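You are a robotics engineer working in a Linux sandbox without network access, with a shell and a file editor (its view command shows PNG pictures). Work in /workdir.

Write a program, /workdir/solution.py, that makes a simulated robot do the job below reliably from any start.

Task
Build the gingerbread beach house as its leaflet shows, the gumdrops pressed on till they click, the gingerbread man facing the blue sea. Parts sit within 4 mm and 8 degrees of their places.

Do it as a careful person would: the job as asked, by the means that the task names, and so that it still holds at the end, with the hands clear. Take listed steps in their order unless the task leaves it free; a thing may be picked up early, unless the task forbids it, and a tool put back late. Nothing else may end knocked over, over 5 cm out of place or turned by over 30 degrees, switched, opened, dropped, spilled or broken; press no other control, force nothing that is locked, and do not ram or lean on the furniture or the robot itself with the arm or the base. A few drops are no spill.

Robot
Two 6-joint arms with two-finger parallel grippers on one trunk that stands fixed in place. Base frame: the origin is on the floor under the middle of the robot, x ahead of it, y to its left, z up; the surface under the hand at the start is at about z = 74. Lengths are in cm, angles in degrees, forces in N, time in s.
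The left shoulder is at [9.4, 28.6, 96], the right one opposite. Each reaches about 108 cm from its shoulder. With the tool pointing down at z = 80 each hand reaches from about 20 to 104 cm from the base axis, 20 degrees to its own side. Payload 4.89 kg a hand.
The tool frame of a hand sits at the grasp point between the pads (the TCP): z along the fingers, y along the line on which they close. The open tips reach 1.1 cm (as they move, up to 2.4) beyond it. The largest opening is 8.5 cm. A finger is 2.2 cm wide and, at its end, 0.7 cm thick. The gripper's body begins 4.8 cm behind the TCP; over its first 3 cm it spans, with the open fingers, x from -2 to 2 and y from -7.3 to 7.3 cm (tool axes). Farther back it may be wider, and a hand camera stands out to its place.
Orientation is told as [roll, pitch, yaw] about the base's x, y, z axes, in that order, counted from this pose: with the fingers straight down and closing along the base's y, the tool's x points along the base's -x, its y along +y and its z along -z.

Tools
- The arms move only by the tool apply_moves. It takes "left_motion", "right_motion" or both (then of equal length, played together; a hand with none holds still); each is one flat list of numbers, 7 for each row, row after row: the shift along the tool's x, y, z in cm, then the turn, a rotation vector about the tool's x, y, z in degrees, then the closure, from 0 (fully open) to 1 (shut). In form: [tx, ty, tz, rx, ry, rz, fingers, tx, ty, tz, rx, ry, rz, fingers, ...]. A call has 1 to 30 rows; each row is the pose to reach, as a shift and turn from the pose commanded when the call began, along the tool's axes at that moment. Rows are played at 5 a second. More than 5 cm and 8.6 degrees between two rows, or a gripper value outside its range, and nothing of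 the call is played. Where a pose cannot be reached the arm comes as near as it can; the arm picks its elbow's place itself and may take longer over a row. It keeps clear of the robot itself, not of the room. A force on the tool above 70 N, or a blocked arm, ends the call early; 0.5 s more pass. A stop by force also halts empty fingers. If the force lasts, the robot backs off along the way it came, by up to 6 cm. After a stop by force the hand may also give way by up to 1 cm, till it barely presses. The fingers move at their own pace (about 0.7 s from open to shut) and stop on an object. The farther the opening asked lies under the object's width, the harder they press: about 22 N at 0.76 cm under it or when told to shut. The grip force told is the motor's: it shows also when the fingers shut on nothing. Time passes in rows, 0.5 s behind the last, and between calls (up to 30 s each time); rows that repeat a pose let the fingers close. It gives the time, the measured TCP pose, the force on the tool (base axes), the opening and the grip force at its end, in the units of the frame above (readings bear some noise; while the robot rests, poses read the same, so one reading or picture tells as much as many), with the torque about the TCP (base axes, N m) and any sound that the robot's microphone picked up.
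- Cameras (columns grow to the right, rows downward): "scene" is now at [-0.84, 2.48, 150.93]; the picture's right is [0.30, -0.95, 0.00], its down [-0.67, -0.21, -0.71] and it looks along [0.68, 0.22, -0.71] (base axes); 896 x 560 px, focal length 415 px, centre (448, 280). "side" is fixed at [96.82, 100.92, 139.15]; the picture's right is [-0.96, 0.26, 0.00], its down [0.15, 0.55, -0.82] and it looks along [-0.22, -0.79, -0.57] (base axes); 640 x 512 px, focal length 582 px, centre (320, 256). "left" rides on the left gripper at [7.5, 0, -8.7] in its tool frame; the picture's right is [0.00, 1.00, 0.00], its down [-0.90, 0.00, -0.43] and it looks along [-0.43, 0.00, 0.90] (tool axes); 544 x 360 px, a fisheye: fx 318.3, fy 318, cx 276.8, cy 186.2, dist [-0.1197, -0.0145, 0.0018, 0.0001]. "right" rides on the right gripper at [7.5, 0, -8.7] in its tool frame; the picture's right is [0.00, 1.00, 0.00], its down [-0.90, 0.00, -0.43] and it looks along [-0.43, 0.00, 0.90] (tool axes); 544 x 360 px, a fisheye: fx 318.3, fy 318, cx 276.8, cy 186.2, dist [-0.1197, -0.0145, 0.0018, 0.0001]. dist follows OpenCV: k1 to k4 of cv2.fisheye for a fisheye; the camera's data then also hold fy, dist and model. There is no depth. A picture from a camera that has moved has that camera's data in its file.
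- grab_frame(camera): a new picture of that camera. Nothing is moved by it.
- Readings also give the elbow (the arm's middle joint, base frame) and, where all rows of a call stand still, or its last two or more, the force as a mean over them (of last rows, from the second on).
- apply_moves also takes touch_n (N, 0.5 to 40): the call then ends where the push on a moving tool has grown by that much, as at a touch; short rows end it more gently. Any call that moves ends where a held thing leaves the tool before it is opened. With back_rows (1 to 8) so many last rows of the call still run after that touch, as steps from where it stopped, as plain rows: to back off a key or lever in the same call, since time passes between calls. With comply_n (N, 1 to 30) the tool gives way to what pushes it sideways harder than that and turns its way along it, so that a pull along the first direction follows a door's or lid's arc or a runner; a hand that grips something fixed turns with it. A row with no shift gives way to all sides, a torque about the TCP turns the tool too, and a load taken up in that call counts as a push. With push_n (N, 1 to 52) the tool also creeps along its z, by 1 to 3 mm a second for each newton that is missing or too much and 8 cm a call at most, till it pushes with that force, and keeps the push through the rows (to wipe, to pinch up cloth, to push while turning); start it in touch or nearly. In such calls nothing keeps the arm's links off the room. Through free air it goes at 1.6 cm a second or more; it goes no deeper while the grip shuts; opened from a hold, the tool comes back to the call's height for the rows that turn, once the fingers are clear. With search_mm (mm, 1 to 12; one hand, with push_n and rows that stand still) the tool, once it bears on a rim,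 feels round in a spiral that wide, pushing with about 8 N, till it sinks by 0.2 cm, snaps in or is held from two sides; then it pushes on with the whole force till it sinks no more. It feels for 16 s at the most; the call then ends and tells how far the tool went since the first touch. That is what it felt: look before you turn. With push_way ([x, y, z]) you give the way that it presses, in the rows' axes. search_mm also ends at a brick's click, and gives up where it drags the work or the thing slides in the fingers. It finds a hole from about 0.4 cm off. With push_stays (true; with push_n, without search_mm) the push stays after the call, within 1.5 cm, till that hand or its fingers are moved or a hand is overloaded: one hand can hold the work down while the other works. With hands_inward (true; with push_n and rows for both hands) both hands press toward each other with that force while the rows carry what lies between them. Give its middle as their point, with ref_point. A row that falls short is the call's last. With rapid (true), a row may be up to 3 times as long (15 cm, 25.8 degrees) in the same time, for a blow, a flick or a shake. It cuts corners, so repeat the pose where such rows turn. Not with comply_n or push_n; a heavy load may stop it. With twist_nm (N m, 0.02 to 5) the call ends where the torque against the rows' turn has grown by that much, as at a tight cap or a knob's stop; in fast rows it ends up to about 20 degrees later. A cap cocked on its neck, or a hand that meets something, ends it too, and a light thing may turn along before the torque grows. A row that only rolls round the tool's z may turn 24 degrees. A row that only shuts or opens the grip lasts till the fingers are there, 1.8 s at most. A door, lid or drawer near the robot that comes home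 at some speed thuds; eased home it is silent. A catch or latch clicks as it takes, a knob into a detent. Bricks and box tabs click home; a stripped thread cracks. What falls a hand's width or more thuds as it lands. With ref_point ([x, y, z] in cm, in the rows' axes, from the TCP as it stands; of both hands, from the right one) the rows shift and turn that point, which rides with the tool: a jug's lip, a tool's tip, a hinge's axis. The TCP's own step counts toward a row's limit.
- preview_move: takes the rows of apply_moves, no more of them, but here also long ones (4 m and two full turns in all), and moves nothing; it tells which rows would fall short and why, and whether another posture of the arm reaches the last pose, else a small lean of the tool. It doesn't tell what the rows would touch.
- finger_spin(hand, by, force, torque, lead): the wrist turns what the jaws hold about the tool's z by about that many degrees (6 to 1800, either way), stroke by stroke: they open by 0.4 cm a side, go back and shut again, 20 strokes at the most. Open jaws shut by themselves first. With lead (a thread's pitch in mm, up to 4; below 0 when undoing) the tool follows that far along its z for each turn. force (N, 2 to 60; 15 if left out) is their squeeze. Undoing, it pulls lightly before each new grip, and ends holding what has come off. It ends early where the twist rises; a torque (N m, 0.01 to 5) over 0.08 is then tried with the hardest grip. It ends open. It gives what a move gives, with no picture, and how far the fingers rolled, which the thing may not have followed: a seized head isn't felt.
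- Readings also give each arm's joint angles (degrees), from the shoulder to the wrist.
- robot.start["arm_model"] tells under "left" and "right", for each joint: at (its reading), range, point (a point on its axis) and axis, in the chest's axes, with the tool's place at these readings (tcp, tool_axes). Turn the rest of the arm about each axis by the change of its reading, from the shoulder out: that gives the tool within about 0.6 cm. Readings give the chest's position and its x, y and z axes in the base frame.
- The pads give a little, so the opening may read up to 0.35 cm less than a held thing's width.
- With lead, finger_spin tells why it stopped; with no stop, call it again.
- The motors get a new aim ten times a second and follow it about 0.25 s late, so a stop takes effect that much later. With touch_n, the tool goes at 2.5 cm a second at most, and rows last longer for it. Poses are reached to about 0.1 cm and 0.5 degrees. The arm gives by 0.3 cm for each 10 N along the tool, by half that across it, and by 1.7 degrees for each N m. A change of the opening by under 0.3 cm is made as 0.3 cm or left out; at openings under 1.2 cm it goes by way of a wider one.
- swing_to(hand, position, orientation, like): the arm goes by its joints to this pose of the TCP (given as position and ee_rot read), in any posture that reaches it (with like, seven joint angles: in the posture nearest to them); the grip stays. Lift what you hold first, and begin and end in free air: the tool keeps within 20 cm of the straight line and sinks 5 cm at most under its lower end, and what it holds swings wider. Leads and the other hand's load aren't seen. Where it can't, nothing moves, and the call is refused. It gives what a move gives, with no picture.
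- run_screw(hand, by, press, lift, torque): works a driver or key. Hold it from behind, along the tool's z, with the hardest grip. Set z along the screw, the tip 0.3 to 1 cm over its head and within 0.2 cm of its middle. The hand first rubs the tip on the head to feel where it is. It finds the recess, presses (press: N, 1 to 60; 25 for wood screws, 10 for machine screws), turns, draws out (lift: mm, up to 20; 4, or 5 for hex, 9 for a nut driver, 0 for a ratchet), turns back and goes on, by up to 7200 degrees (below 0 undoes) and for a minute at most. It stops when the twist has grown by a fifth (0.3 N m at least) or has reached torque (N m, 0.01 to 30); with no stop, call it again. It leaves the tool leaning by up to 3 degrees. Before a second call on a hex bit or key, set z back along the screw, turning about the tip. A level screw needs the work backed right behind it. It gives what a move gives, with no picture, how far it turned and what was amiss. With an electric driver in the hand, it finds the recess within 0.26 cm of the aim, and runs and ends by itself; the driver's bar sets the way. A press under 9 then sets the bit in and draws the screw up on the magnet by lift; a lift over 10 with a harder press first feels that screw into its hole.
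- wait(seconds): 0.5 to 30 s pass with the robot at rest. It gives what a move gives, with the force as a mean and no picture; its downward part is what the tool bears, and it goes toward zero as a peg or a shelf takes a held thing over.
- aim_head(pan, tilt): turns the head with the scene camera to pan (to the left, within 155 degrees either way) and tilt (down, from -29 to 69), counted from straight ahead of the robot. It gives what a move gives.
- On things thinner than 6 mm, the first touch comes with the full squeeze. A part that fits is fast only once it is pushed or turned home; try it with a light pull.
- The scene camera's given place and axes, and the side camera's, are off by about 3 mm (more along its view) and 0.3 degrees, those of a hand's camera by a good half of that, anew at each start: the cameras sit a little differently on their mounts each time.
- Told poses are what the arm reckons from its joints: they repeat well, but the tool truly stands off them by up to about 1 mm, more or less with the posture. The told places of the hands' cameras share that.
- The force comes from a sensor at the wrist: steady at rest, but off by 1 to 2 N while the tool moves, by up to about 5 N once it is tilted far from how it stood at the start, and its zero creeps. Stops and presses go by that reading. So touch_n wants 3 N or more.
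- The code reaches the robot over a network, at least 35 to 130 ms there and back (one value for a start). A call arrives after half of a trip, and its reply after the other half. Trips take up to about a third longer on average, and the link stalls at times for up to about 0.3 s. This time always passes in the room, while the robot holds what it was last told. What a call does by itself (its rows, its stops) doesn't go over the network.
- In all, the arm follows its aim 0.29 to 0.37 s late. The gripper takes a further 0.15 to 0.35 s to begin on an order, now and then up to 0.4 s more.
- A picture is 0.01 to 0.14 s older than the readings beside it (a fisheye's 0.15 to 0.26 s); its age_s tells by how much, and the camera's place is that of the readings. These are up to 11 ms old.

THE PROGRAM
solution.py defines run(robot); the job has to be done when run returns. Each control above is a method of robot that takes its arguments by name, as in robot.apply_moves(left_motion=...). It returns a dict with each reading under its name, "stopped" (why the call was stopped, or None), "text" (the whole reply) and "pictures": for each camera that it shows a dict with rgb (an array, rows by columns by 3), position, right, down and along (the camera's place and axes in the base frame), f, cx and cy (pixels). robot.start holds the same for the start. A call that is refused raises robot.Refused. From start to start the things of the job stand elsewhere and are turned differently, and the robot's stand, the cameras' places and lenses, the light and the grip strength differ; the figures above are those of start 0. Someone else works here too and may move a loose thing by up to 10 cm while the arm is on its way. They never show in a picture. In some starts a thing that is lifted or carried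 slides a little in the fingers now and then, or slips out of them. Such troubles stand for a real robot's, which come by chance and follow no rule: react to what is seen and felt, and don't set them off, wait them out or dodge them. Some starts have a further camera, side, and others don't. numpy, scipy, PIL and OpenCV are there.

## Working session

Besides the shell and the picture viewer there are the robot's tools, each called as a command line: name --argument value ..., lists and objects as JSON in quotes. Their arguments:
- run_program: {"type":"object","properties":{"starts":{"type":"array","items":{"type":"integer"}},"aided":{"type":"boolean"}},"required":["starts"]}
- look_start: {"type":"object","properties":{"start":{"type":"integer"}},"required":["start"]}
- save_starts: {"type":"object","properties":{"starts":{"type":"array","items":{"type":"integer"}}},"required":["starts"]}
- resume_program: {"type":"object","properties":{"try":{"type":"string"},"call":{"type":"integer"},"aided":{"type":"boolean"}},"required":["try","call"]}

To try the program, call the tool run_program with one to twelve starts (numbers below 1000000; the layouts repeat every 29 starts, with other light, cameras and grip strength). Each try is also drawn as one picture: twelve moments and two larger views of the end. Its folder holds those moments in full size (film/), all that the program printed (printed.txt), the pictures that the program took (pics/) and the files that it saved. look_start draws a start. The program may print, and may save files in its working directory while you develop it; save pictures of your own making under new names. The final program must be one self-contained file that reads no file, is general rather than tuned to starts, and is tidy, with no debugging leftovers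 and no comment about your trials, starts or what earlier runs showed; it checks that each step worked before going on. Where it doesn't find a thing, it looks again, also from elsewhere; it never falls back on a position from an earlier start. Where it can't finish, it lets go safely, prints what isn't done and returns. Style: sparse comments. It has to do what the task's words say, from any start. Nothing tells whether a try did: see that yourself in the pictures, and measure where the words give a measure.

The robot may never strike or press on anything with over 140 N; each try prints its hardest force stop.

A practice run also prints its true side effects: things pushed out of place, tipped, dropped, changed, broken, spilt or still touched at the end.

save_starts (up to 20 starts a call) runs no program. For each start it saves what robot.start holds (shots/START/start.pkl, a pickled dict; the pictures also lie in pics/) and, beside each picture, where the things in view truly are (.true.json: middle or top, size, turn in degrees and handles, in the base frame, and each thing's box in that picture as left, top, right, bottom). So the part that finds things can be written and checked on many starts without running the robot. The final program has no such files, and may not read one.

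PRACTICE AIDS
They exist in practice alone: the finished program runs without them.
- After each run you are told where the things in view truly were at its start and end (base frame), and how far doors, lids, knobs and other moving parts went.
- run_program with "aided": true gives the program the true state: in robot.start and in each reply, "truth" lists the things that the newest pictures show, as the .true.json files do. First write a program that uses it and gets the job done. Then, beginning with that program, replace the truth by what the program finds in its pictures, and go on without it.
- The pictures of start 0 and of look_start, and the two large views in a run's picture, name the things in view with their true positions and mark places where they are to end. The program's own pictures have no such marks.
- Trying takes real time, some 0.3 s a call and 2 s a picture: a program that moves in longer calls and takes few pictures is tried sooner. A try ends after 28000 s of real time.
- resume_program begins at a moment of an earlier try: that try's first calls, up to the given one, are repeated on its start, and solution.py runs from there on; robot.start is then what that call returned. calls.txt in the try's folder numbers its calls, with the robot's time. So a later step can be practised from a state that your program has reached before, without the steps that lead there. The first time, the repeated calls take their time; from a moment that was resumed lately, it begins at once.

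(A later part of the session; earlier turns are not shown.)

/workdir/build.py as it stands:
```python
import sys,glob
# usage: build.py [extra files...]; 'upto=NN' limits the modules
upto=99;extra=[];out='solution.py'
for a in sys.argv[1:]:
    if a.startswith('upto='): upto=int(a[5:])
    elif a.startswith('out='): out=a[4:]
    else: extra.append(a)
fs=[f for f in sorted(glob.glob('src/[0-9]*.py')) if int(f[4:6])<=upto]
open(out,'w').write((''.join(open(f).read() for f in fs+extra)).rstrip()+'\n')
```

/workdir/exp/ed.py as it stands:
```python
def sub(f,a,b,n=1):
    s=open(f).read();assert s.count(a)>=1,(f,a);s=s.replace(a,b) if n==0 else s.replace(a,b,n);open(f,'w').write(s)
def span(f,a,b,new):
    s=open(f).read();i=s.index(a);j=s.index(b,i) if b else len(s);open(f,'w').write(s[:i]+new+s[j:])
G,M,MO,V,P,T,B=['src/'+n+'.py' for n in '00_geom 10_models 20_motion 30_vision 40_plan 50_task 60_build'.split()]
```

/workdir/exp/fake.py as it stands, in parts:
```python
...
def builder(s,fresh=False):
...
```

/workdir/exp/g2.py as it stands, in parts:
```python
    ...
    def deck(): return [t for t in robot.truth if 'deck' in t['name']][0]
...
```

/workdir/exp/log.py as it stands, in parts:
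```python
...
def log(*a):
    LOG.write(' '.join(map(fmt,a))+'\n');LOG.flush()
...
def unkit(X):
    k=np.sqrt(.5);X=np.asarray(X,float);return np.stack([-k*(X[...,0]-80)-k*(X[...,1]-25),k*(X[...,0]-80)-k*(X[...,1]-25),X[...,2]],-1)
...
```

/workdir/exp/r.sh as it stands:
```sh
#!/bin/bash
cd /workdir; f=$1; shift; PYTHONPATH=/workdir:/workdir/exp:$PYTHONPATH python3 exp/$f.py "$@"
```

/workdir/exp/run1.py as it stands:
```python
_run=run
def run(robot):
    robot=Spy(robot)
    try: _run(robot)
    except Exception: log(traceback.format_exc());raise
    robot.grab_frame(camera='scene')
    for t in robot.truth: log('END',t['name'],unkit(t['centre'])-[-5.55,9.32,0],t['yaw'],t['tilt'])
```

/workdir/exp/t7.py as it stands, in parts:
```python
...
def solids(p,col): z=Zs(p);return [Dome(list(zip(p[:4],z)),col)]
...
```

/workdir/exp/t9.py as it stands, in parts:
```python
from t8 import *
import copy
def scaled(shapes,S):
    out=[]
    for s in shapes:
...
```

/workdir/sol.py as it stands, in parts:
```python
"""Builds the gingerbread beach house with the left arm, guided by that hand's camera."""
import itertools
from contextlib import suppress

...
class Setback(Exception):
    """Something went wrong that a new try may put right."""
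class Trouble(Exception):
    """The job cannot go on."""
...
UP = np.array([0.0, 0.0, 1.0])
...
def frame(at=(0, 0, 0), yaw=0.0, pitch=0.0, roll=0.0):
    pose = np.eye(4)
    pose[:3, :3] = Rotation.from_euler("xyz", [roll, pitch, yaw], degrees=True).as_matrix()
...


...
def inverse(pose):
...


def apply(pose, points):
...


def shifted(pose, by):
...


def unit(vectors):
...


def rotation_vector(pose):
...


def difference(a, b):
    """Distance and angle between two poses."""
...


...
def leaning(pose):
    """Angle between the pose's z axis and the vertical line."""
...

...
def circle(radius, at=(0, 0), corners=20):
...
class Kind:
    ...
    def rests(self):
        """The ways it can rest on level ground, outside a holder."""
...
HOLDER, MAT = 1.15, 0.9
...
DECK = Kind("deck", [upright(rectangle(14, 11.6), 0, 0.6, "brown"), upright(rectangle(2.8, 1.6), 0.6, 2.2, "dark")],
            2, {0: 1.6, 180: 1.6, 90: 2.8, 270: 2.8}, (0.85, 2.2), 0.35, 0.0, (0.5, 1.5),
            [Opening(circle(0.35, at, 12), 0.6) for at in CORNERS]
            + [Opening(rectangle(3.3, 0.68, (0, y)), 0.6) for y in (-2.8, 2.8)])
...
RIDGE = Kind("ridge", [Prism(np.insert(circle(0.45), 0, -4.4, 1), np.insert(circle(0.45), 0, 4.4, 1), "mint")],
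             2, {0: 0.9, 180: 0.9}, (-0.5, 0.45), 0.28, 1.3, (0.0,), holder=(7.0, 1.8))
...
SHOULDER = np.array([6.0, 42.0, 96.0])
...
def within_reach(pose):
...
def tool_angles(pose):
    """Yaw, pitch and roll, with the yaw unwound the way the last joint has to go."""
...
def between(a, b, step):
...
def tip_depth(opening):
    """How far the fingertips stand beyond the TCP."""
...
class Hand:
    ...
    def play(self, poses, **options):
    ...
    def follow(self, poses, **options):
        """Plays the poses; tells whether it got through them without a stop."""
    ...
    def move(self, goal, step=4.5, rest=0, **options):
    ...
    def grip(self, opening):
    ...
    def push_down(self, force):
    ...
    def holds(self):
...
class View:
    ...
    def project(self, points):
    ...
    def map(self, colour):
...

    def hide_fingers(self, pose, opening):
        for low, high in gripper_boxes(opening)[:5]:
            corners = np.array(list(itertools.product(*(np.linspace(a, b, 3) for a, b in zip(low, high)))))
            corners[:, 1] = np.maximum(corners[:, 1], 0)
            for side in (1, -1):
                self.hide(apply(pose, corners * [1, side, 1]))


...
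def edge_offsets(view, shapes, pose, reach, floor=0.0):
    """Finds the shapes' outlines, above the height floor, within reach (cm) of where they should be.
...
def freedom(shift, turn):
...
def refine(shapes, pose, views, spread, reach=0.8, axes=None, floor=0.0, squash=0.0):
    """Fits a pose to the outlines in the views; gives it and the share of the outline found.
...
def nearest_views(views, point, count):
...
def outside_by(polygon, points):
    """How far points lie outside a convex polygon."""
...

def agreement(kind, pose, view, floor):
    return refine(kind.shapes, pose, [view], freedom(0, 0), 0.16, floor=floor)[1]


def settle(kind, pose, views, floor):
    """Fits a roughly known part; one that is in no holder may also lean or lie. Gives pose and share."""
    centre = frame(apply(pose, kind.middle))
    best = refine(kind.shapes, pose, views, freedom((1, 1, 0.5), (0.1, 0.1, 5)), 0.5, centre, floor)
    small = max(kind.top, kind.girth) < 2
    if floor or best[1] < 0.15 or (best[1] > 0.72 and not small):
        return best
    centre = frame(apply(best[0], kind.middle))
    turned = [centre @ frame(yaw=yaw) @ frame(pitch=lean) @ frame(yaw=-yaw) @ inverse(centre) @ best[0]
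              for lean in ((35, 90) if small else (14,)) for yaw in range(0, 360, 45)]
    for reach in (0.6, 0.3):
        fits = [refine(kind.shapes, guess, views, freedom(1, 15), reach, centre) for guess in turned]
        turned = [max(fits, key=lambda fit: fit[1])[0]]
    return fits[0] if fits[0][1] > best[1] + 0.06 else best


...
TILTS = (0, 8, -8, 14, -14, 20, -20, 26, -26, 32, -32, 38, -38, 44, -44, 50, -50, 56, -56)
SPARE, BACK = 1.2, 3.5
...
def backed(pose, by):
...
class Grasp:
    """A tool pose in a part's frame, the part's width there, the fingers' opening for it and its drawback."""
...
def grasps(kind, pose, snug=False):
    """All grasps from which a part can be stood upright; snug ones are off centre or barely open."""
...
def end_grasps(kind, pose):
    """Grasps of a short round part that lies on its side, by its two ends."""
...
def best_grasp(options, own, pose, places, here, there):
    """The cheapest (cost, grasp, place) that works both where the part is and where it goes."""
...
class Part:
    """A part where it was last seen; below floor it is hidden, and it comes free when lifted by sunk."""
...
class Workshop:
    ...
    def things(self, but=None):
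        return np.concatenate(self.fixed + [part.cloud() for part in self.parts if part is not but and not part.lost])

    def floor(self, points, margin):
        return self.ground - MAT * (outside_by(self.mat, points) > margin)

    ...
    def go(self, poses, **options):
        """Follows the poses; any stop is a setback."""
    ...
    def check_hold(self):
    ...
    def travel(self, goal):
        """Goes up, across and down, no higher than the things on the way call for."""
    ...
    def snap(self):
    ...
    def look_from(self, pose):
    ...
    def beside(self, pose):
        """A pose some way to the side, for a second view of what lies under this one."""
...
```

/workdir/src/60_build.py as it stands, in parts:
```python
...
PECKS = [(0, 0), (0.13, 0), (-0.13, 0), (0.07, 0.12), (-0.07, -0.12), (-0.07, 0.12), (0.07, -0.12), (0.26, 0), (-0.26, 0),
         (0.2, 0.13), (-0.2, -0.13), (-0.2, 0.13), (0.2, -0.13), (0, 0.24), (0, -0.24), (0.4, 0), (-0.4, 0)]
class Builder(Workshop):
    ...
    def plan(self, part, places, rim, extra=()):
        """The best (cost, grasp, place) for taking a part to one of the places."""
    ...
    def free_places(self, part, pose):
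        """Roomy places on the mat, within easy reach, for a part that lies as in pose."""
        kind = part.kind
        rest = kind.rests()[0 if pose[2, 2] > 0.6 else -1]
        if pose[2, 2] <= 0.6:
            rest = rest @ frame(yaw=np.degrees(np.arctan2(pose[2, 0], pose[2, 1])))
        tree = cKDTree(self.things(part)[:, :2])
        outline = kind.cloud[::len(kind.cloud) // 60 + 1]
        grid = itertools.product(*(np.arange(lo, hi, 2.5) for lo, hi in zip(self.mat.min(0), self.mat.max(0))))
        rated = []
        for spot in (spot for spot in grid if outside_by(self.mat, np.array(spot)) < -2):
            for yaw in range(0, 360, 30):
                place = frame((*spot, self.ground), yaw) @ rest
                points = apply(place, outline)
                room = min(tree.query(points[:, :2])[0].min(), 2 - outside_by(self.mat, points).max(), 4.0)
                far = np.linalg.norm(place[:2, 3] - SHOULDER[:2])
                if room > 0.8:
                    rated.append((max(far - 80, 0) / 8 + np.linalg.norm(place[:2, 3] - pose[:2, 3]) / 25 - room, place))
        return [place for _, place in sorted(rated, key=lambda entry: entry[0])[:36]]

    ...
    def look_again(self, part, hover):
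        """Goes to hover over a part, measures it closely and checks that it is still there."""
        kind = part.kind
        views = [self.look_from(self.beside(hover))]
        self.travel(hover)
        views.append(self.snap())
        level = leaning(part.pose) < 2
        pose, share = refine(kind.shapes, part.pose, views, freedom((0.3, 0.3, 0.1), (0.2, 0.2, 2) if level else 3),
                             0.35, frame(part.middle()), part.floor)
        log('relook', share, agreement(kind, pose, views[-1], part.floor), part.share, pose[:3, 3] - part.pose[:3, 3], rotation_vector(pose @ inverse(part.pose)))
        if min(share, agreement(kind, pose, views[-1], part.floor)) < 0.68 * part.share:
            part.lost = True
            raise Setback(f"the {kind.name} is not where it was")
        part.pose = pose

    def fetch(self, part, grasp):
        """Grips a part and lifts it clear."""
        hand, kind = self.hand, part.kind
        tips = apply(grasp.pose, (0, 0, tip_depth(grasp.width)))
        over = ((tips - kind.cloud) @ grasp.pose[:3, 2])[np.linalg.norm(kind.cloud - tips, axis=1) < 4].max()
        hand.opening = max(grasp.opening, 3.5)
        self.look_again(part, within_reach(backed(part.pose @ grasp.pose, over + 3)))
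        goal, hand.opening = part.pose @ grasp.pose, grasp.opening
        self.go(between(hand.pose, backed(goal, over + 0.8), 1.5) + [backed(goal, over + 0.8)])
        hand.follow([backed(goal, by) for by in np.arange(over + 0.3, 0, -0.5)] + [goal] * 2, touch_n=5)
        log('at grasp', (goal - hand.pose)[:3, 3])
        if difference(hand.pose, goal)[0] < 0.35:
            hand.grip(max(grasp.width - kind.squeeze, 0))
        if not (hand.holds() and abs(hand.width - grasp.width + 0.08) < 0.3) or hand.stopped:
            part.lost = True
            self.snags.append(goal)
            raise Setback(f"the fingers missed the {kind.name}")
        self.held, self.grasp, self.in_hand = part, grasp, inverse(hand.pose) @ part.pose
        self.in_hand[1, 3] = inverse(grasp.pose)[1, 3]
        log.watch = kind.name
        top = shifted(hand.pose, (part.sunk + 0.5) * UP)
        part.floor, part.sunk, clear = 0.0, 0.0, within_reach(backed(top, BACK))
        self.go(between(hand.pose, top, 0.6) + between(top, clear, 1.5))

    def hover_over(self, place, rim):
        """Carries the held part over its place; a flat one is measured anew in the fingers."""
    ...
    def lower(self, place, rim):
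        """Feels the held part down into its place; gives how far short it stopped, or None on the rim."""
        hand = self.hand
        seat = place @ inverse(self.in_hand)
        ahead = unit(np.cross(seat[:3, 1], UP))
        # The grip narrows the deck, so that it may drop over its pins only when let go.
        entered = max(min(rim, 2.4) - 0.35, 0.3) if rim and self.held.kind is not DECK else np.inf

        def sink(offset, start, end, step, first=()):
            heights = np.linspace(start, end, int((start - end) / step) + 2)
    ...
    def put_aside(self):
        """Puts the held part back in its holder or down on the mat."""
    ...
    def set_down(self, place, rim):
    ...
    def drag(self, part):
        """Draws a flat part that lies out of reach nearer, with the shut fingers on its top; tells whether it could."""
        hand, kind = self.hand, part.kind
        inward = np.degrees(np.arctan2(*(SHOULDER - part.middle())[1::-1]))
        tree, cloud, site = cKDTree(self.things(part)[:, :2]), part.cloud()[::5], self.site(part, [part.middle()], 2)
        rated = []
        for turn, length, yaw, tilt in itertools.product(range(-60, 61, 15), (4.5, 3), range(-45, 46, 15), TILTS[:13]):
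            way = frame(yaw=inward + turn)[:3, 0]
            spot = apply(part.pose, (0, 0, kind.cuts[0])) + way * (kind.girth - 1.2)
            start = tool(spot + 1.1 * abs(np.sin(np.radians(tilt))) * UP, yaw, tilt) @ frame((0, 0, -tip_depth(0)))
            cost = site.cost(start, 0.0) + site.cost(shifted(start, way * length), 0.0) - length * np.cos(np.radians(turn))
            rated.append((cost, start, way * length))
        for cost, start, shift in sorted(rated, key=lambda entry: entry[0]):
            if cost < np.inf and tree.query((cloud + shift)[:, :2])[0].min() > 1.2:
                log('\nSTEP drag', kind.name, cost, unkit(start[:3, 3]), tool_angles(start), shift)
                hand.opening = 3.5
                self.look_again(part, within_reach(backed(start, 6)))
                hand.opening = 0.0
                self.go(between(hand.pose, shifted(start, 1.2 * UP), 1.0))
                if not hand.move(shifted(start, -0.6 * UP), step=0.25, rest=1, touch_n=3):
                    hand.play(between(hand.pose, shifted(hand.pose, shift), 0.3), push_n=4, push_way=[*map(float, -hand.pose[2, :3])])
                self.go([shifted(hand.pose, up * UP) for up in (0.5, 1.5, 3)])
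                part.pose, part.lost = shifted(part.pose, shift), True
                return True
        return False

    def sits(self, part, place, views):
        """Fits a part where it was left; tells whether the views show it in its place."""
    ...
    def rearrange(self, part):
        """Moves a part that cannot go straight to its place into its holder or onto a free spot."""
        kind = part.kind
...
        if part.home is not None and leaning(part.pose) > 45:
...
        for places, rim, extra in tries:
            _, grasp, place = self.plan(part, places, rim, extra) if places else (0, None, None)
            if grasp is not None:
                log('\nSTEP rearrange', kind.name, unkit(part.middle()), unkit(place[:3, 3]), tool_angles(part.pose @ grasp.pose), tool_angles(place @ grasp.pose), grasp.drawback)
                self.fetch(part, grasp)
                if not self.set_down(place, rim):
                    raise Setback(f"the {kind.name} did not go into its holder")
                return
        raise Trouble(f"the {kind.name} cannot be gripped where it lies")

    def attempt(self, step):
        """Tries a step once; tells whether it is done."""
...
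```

```bash
cd /workdir && PYTHONPATH=exp python3 - <<'E'
from ed import *
# vision: occlusion
sub(G,'import itertools\n','import copy\nimport itertools\n')
sub(V,'''    def hide_fingers(self''','''    def unblocked(self, target, others):
        """A copy in which the places are unusable where the points others stand before the points target."""
        view = copy.copy(self)
        view.usable, pixels = self.usable.copy(), self.project(others)
        apart, nearest = cKDTree(self.project(target)).query(pixels, distance_upper_bound=25)
        away = np.linalg.norm(others - self.eye, axis=1)
        before = away < np.append(np.linalg.norm(target - self.eye, axis=1), 0)[nearest] - 0.8
        for pixel, radius in zip(np.round(pixels[before]).astype(int).tolist(), 0.25 * self.shot["f"] / away[before]):
            cv2.circle(view.usable, pixel, round(radius), 0, -1)
        return view

    def hide_fingers(self''')
sub(V,'apart, nearest = cKDTree(self.project(target)).query(pixels, distance_upper_bound=25)','nearest = cKDTree(self.project(target)).query(pixels, distance_upper_bound=25)[1]')
span(V,'def agreement(','def settle(','''def agreement(kind, pose, view, floor):
    """The share of a part's outline that a view confirms; 1 if next to none of it is in sight."""
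    if len(edge_offsets(view, kind.shapes, pose, 0.16, floor)[0]) < 15:
        return 1.0
    return refine(kind.shapes, pose, [view], freedom(0, 0), 0.16, floor=floor)[1]


''')
sub(T,'''    def floor(self, points, margin):''','''    def others(self, but):
        return np.concatenate([np.zeros((1, 3))] + [part.cloud() for part in self.parts if part is not but and not part.lost])

    def unblocked(self, views, part):
        target, others = part.cloud(), self.others(part)
        return [view.unblocked(target, others) for view in views]

    def floor(self, points, margin):''')
sub(T,'''        return np.concatenate(self.fixed + [part.cloud() for part in self.parts if part is not but and not part.lost])
''','''        return np.concatenate(self.fixed + [self.others(but)])
''')
span(T,'''        rated = []
        for score, pose, floor in sorted(matches''','''        log('sightings\'''','''        rated, others = [], cKDTree(self.others(None))
        for score, pose, floor in sorted(matches, key=lambda match: -match[0])[:count + 1 + 2 * len(rests)]:
            views = self.unblocked(nearest_views(slices.views, apply(pose, kind.middle), 7), Part(kind, pose, 0, floor))
            if len(views) >= 2:
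                part = Part(kind, *settle(kind, pose, views, floor), floor)
                cloud = part.cloud()
                if np.mean(others.query(cloud[cloud[:, 2] > np.median(cloud[:, 2]) - 0.01])[0] < 0.35) < 0.15:
                    rated.append((score * part.share ** 2, part))
''')
sub(T,'''            found[0].home = part.home
''','''            found[0].home = part.home
            if np.linalg.norm(found[0].middle() - part.middle()) < 0.3:
                found[0].share = min(found[0].share, part.share) / 2
''')
sub(M,'''standing = [frame((0, 0, -self.cloud[:, 2].min()))] if self.holder is None or not self.topples else []''',
'''standing = [frame((0, 0, -self.cloud[:, 2].min()))] * int(not (self.topples and self.symmetry))''')
sub(MO,'''    def push_down(self, force):
        self.play([self.pose] * 5, push_n=force, push_way=[float(x) for x in -self.pose[2, :3]])''','''    def push_down(self, force, rows=5, **options):
        self.play([self.pose] * rows, push_n=force, push_way=[float(x) for x in -self.pose[2, :3]], **options)''')
sub(P,"for yaw, width in widths.items() for tilt in TILTS for ahead","for yaw, width in widths.items() for tilt in TILTS + (4, -4, 11, -11, 17, -17) * snug\n                for ahead")
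sub(P,'def turns(kind):','''def corner_grasps():
    """Grasps of the deck's handle from any side; they hold well enough to drag it."""
    corners = DECK.solids[1].rings[0]
    return [Grasp(grasp_pose(DECK.band, width, yaw, tilt), width)
            for yaw in range(0, 360, 10) for width in [np.ptp(apply(frame(yaw=-yaw), corners)[:, 1])] for tilt in TILTS]


def turns(kind):''')
span(B,'    def look_again(','    def hover_over(','''    def look_again(self, part, hover):
        """Goes to hover over a part, measures it closely and checks that it is still there."""
        kind = part.kind
        first = self.look_from(self.beside(hover))
        self.travel(hover)
        views = self.unblocked([first, self.snap()], part)
        level = leaning(part.pose) < 2
        pose, share = refine(kind.shapes, part.pose, views, freedom((0.3, 0.3, 0.1), (0.2, 0.2, 2) if level else 3),
                             0.35, frame(part.middle()), part.floor)
        log('relook', share, agreement(kind, pose, views[-1], part.floor), part.share, pose[:3, 3] - part.pose[:3, 3], rotation_vector(pose @ inverse(part.pose)))
        if min(share, agreement(kind, pose, views[-1], part.floor)) < 0.68 * part.share:
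            part.lost = True
            raise Setback(f"the {kind.name} is not where it was")
        if share > 0.45:
            part.pose = pose

    def reach_for(self, part, grasp):
        """Brings the open fingers round a part."""
        hand, kind = self.hand, part.kind
        over = height_along(part.pose @ grasp.pose, grasp.width, part.cloud())
        hand.opening = max(grasp.opening, 3.5)
        self.look_again(part, within_reach(backed(part.pose @ grasp.pose, over + 3)))
        goal, hand.opening = part.pose @ grasp.pose, grasp.opening
        self.go(between(hand.pose, backed(goal, over + 0.8), 1.5) + [backed(goal, over + 0.8)])
        hand.follow([backed(goal, by) for by in np.arange(over + 0.3, 0, -0.5)] + [goal] * 2, touch_n=5)
        log('at grasp', (goal - hand.pose)[:3, 3])
        self.grasp = grasp
        if difference(hand.pose, goal)[0] > 0.35:
            part.lost = True
            self.snags.append(goal)
            raise Setback(f"the fingers did not get round the {kind.name}")

    def fetch(self, part, grasp):
        """Grips a part and lifts it clear."""
        hand, kind = self.hand, part.kind
        self.reach_for(part, grasp)
        hand.grip(max(grasp.width - kind.squeeze, 0))
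        if not (hand.holds() and abs(hand.width - grasp.width + 0.08) < 0.3) or hand.stopped:
            part.lost = True
            self.snags.append(hand.pose)
            raise Setback(f"the fingers missed the {kind.name}")
        self.held, self.in_hand = part, inverse(hand.pose) @ part.pose
        self.in_hand[1, 3] = inverse(grasp.pose)[1, 3]
        log.watch = kind.name
        top = shifted(hand.pose, (part.sunk + 0.5) * UP)
        part.floor, part.sunk, clear = 0.0, 0.0, within_reach(backed(top, BACK))
        self.go(between(hand.pose, top, 0.6) + between(top, clear, 1.5))

''')
sub(P,'def grasp_pose(','''def height_along(pose, width, cloud):
    """How far the points near the fingertips reach up along the fingers."""
    tips = apply(pose, (0, 0, tip_depth(width)))
    return ((tips - cloud) @ pose[:3, 2])[np.linalg.norm(cloud - tips, axis=1) < 4].max(initial=0)


def grasp_pose(''')
span(B,'    def lower(','    def put_aside(','''    def wedged(self):
        """Tells whether the held part is stopped to both sides, as it is in a hole."""
        hand = self.hand
        middle = hand.pose
        stops = [not hand.move(middle @ frame((0, side, 0)), step=0.08, rest=1, touch_n=4) for side in (0.25, -0.25)]
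        hand.move(middle, step=0.15, rest=1)
        return all(stops)

    def lower(self, place, rim):
        """Feels the held part down into its place; gives how far short it stopped, or None on the rim."""
        hand, kind = self.hand, self.held.kind
        seat = place @ inverse(self.in_hand)
        ahead = unit(np.cross(seat[:3, 1], UP))

        def short():
            self.check_hold()
            return hand.pose[2, 3] - seat[2, 3]

        def sink(offset, start, end, step, first=()):
            heights = np.linspace(start, end, max(int((start - end) / step), 0) + 2)
            hand.follow([*first] + [shifted(seat, offset + height * UP) for height in heights], touch_n=4)

        self.go(between(hand.pose, shifted(seat, (rim + 1.2) * UP), 0.5), touch_n=6)
        sink(0, rim + 1.0, rim + 0.3, 0.25)
        if not hand.stopped:
            sink(0, short(), 0.0 if kind is RIDGE and not rim else -0.4, 0.2)
        # The grip narrows the deck, so that it may drop over its pins only when let go.
        if not rim or kind is DECK:
            return short()
        entered, deepest = min(rim, 2.4) - 0.5, np.inf
        for along, across in PECKS:
            if along or across:
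                height = max(short(), rim) + 0.4
                raised = shifted(hand.pose, (height - short()) * UP)
                sink(along * ahead + across * np.cross(UP, ahead), height, -0.4, 0.2, between(hand.pose, raised, 0.4) + [raised])
            log('short', (along, across), short(), (hand.pose - seat)[:2, 3])
            if 0.3 < short() < deepest - 0.12:
                hand.push_down(6, rows=10, comply_n=1.5)
                log('short', 'pushed', short(), (hand.pose - seat)[:2, 3])
                if short() > entered and self.wedged():
                    hand.push_down(10, rows=8, comply_n=1.5)
                    log('short', 'wedged', short(), (hand.pose - seat)[:2, 3])
                    return short()
            deepest = min(deepest, short())
            if short() <= entered:
                return short()
        self.go(between(hand.pose, shifted(seat, (rim + 1.2) * UP), 0.5))
        return None

    def let_go(self, part):
        hand = self.hand
        clear = backed(hand.pose, height_along(hand.pose, hand.width, part.cloud()) + 3)
        hand.grip(self.grasp.opening)
        self.go([within_reach(pose) for pose in between(hand.pose, clear, 1.2) + [clear] * 2])

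    def release(self, place, floor, sunk):
        part, self.held = self.held, None
        part.pose, part.floor, part.sunk = place, floor, sunk
        log.watch = None
        self.let_go(part)

''')
span(B,'    def drag(','    def sits(','''    def drag(self, deck):
        """Draws the deck nearer, where no square grip reaches its handle; tells whether it could."""
        hand, site = self.hand, self.site(deck, [deck.middle()], 0.5)
        inward = np.degrees(np.arctan2(*(SHOULDER - deck.middle())[1::-1]))
        tree, cloud = cKDTree(self.things(deck)[:, :2]), deck.cloud()[::5]
        shifts = [frame(yaw=inward + turn)[:3, 0] * length for length in (4.5, 3) for turn in (0, 15, -15, 30, -30, 45, -45)]
        for shift in (shift for shift in shifts if tree.query((cloud + shift)[:, :2])[0].min() > 1.5):
            cost, grasp, place = best_grasp(corner_grasps(), DECK.cloud, deck.pose, [shifted(deck.pose, shift)], site, site)
            if grasp is not None:
                log('\\nSTEP drag', cost, tool_angles(deck.pose @ grasp.pose), grasp.width, shift)
                self.reach_for(deck, grasp)
                for opening in np.arange(grasp.width - 0.3, 1.1, -0.32):
                    if hand.squeeze < 5:
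                        hand.grip(opening)
                hand.move(shifted(hand.pose, shift), step=0.4, rest=1, touch_n=8)
                deck.pose, deck.lost = place, True
                self.let_go(deck)
                return True
        return False

''')
sub(B,'''        kind, centre = part.kind, frame(part.middle())
        pose, part.share''','''        kind, centre, views = part.kind, frame(part.middle()), self.unblocked(views, part)
        pose, part.share''')
sub(B,"pose, share = refine(kind.shapes, part.pose, views, freedom(0.3, 3), 0.4, centre, part.floor)","pose, share = refine(kind.shapes, part.pose, self.unblocked(views, part), freedom(0.3, 3), 0.4, centre, part.floor)")
span(B,'    def rearrange(','    def attempt(','''    def rearrange(self, part):
        """Moves a part into its holder, if it lies, or onto a free spot; tells whether a grasp for that was found."""
        kind = part.kind
        tries = [(self.free_places(part, part.pose), 0, end_grasps(kind, part.pose))]
        if part.home is not None and leaning(part.pose) > 45:
            tries.insert(0, ([part.home @ turn for turn in turns(kind) + [frame(yaw=180)]], HOLDER, []))
        for places, rim, extra in tries:
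            _, grasp, place = self.plan(part, places, rim, extra) if places else (0, None, None)
            if grasp is not None:
                log('\\nSTEP rearrange', kind.name, unkit(part.middle()), unkit(place[:3, 3]), tool_angles(part.pose @ grasp.pose), tool_angles(place @ grasp.pose), grasp.drawback)
                self.fetch(part, grasp)
                if not self.set_down(place, rim):
                    raise Setback(f"the {kind.name} did not go into its holder")
                return True
        return False

    def make_room(self, part):
        """Sets a neighbour aside that keeps the hand from a part; tells whether there was one."""
        options = grasps(part.kind, part.pose, True) + end_grasps(part.kind, part.pose)
        for other in sorted(self.parts, key=lambda other: np.linalg.norm(other.middle() - part.middle()))[1:5]:
            if not other.step and other.kind.rests()[0][2, 2] > 0.6:
                other.lost = True
                site = self.site(part, [part.middle()], part.sunk + 0.5)
                other.lost = False
                if any(site.cost(part.pose @ grasp.pose, grasp.opening) < np.inf for grasp in options) and self.rearrange(other):
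                    return True
        return False

''')
sub(B,'''            self.rearrange(part)
            return False
''','''            if self.rearrange(part) or self.make_room(part):
                return False
            raise Trouble(f"the {kind.name} cannot be gripped where it lies")
''')
sub(B,"2 - outside_by(self.mat, points).max(), 4.0)","2 - outside_by(self.mat, points).max(), max(4.0, 0.7 * kind.top))")
E
sed -n '/def free_places/,/# ---- handling/p' src/60_build.py; python3 build.py out=sol.py && (F=1 exp/r.sh fake 187 182 | cut -c1-420 & F=1 exp/r.sh fake 183 190 | cut -c1-420; wait)
```

```text
    def free_places(self, part, pose):
        """Roomy places on the mat, within easy reach, for a part that lies as in pose."""
        kind = part.kind
        rest = kind.rests()[0 if pose[2, 2] > 0.6 else -1]
        if pose[2, 2] <= 0.6:
            rest = rest @ frame(yaw=np.degrees(np.arctan2(pose[2, 0], pose[2, 1])))
        tree = cKDTree(self.things(part)[:, :2])
        outline = kind.cloud[::len(kind.cloud) // 60 + 1]
        grid = itertools.product(*(np.arange(lo, hi, 2.5) for lo, hi in zip(self.mat.min(0), self.mat.max(0))))
        rated = []
        for spot in (spot for spot in grid if outside_by(self.mat, np.array(spot)) < -2):
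            for yaw in range(0, 360, 30):
                place = frame((*spot, self.ground), yaw) @ rest
                points = apply(place, outline)
                room = min(tree.query(points[:, :2])[0].min(), 2 - outside_by(self.mat, points).max(), max(4.0, 0.7 * kind.top))
                far = np.linalg.norm(place[:2, 3] - SHOULDER[:2])
                if room > 0.8:
                    rated.append((max(far - 80, 0) / 8 + np.linalg.norm(place[:2, 3] - pose[:2, 3]) / 25 - room, place))
        return [place for _, place in sorted(rated, key=lambda entry: entry[0])[:36]]

    # ---- handling
icing [0.35,0.0]
183 survey 54 20 minshare 0.54 []
183 3973 30 stil 0.5 [-15,-14]>[0,-14] | stil 0.1 [0,0]>[0,0] | stil 0.1 [-15,0]>[-30,0] | stil 0.1 [-15,0]>[0,0] | deck 5.5 [-135,38]>[-135,38] | gree 0.5 [0,-14]>[0,-14] | red  0.0 [0,0]>[0,0] | gree 6.3 [-8,-4]>[-8,-4] | red  0.0 [-15,0]>[0,0] | gabl 0.9 [45,-14]>[45,-14] | gabl 1.5 [45,-20]>[45,-20] | wall 1.5 [45,0]>[-45,0] | wall 0.7 [45,0]>[-45,0] | roof 1.4 [0,-26]>[5,0] | roof 1.0 [17,20]>[30,-14] | ridg 0.6
icing [0.34,0.0]
190 survey 56 20 minshare 0.6 [('red g', 88), ('green', 37)]
190 3743 22 stil 0.5 [-15,-14]>[0,-14] | stil 0.1 [0,0]>[0,0] | stil 0.0 [-15,0]>[-15,0] | stil 0.1 [-15,0]>[0,0] | deck 2.3 [8,-26]>[45,-26] | gree 0.5 [0,-14]>[0,-14] | red  0.2 [0,-8]>[0,-8] | gree 2.3 [-128,1]>[-15,-32] | red  5.6 [-11,-30]>[74,58] | gabl 0.9 [45,-14]>[45,-14] | gabl 1.5 [45,-20]>[45,-20] | wall 1.5 [45,0]>[-45,0] | wall 0.7 [45,0]>[-45,0] | roof 1.4 [0,-26]>[5,0] | roof 1.0 [15,14]>[14,-16] | ri
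icing [0.35,0.0]
187 survey 53 20 minshare 0.62 [('green', 85)]
187 3781 28 stil 0.5 [-15,-14]>[0,-14] | stil 0.1 [0,0]>[0,0] | stil 0.0 [-15,0]>[-15,0] | stil 0.1 [-15,0]>[0,0] | deck 4.5 [145,32]>[135,32] | gree 0.5 [0,-14]>[0,-14] | red  2.4 [-180,-26]>[0,-26] | gree 10.4 [-29,-31]>[104,64] | red  7.4* [-52,-11]>[-7,-11] | gabl 0.9 [45,-14]>[45,-14] | gabl 1.5 [45,-20]>[45,-20] | wall 1.5 [45,0]>[-45,0] | wall 0.7 [45,0]>[-45,0] | roof 1.4 [0,-26]>[6,0] | roof 1.0 [18,14]>[15,
icing [0.38,0.0]
182 survey 52 20 minshare 0.54 [('green', 89)]
182 3599 30 stil 0.5 [-15,-14]>[0,-14] | stil 0.1 [0,0]>[0,0] | stil 0.0 [-15,0]>[-15,0] | stil 0.1 [-15,0]>[0,0] | deck 4.5 [164,32]>[135,32] | gree 1.0 [-105,-14]>[0,-14] | red  0.1 [0,0]>[0,0] | gree 6.3 [-15,-33]>[92,58] | red  6.7* [-45,-14]>[0,-14] | gabl 0.9 [45,-14]>[45,-14] | gabl 1.5 [45,-20]>[45,-20] | wall 1.5 [45,0]>[-45,0] | wall 0.7 [45,0]>[-45,0] | roof 1.4 [15,-26]>[18,5] | roof 1.2 [-58,20]>[45,-15]
```

```bash
cd /workdir && python3 build.py exp/log.py exp/run1.py; cat > exp/t19.py <<'E'
from fake import *
for s in map(int,sys.argv[1:]):
    b=builder(s);print(s,[(p.kind.name[:5],round(float(p.share),2)) for p in b.parts if p.share<.66])
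E
exp/r.sh t19 182 183 187 190
```

```text
182 [('deck', 0.54), ('roof', 0.66), ('roof', 0.65), ('palm ', 0.59), ('ginge', 0.64)]
183 [('deck', 0.54), ('roof', 0.64), ('roof', 0.62), ('palm ', 0.61), ('ridge', 0.63)]
187 [('deck', 0.62), ('roof', 0.65), ('palm ', 0.62)]
190 [('deck', 0.63), ('roof', 0.65), ('palm ', 0.6)]
```

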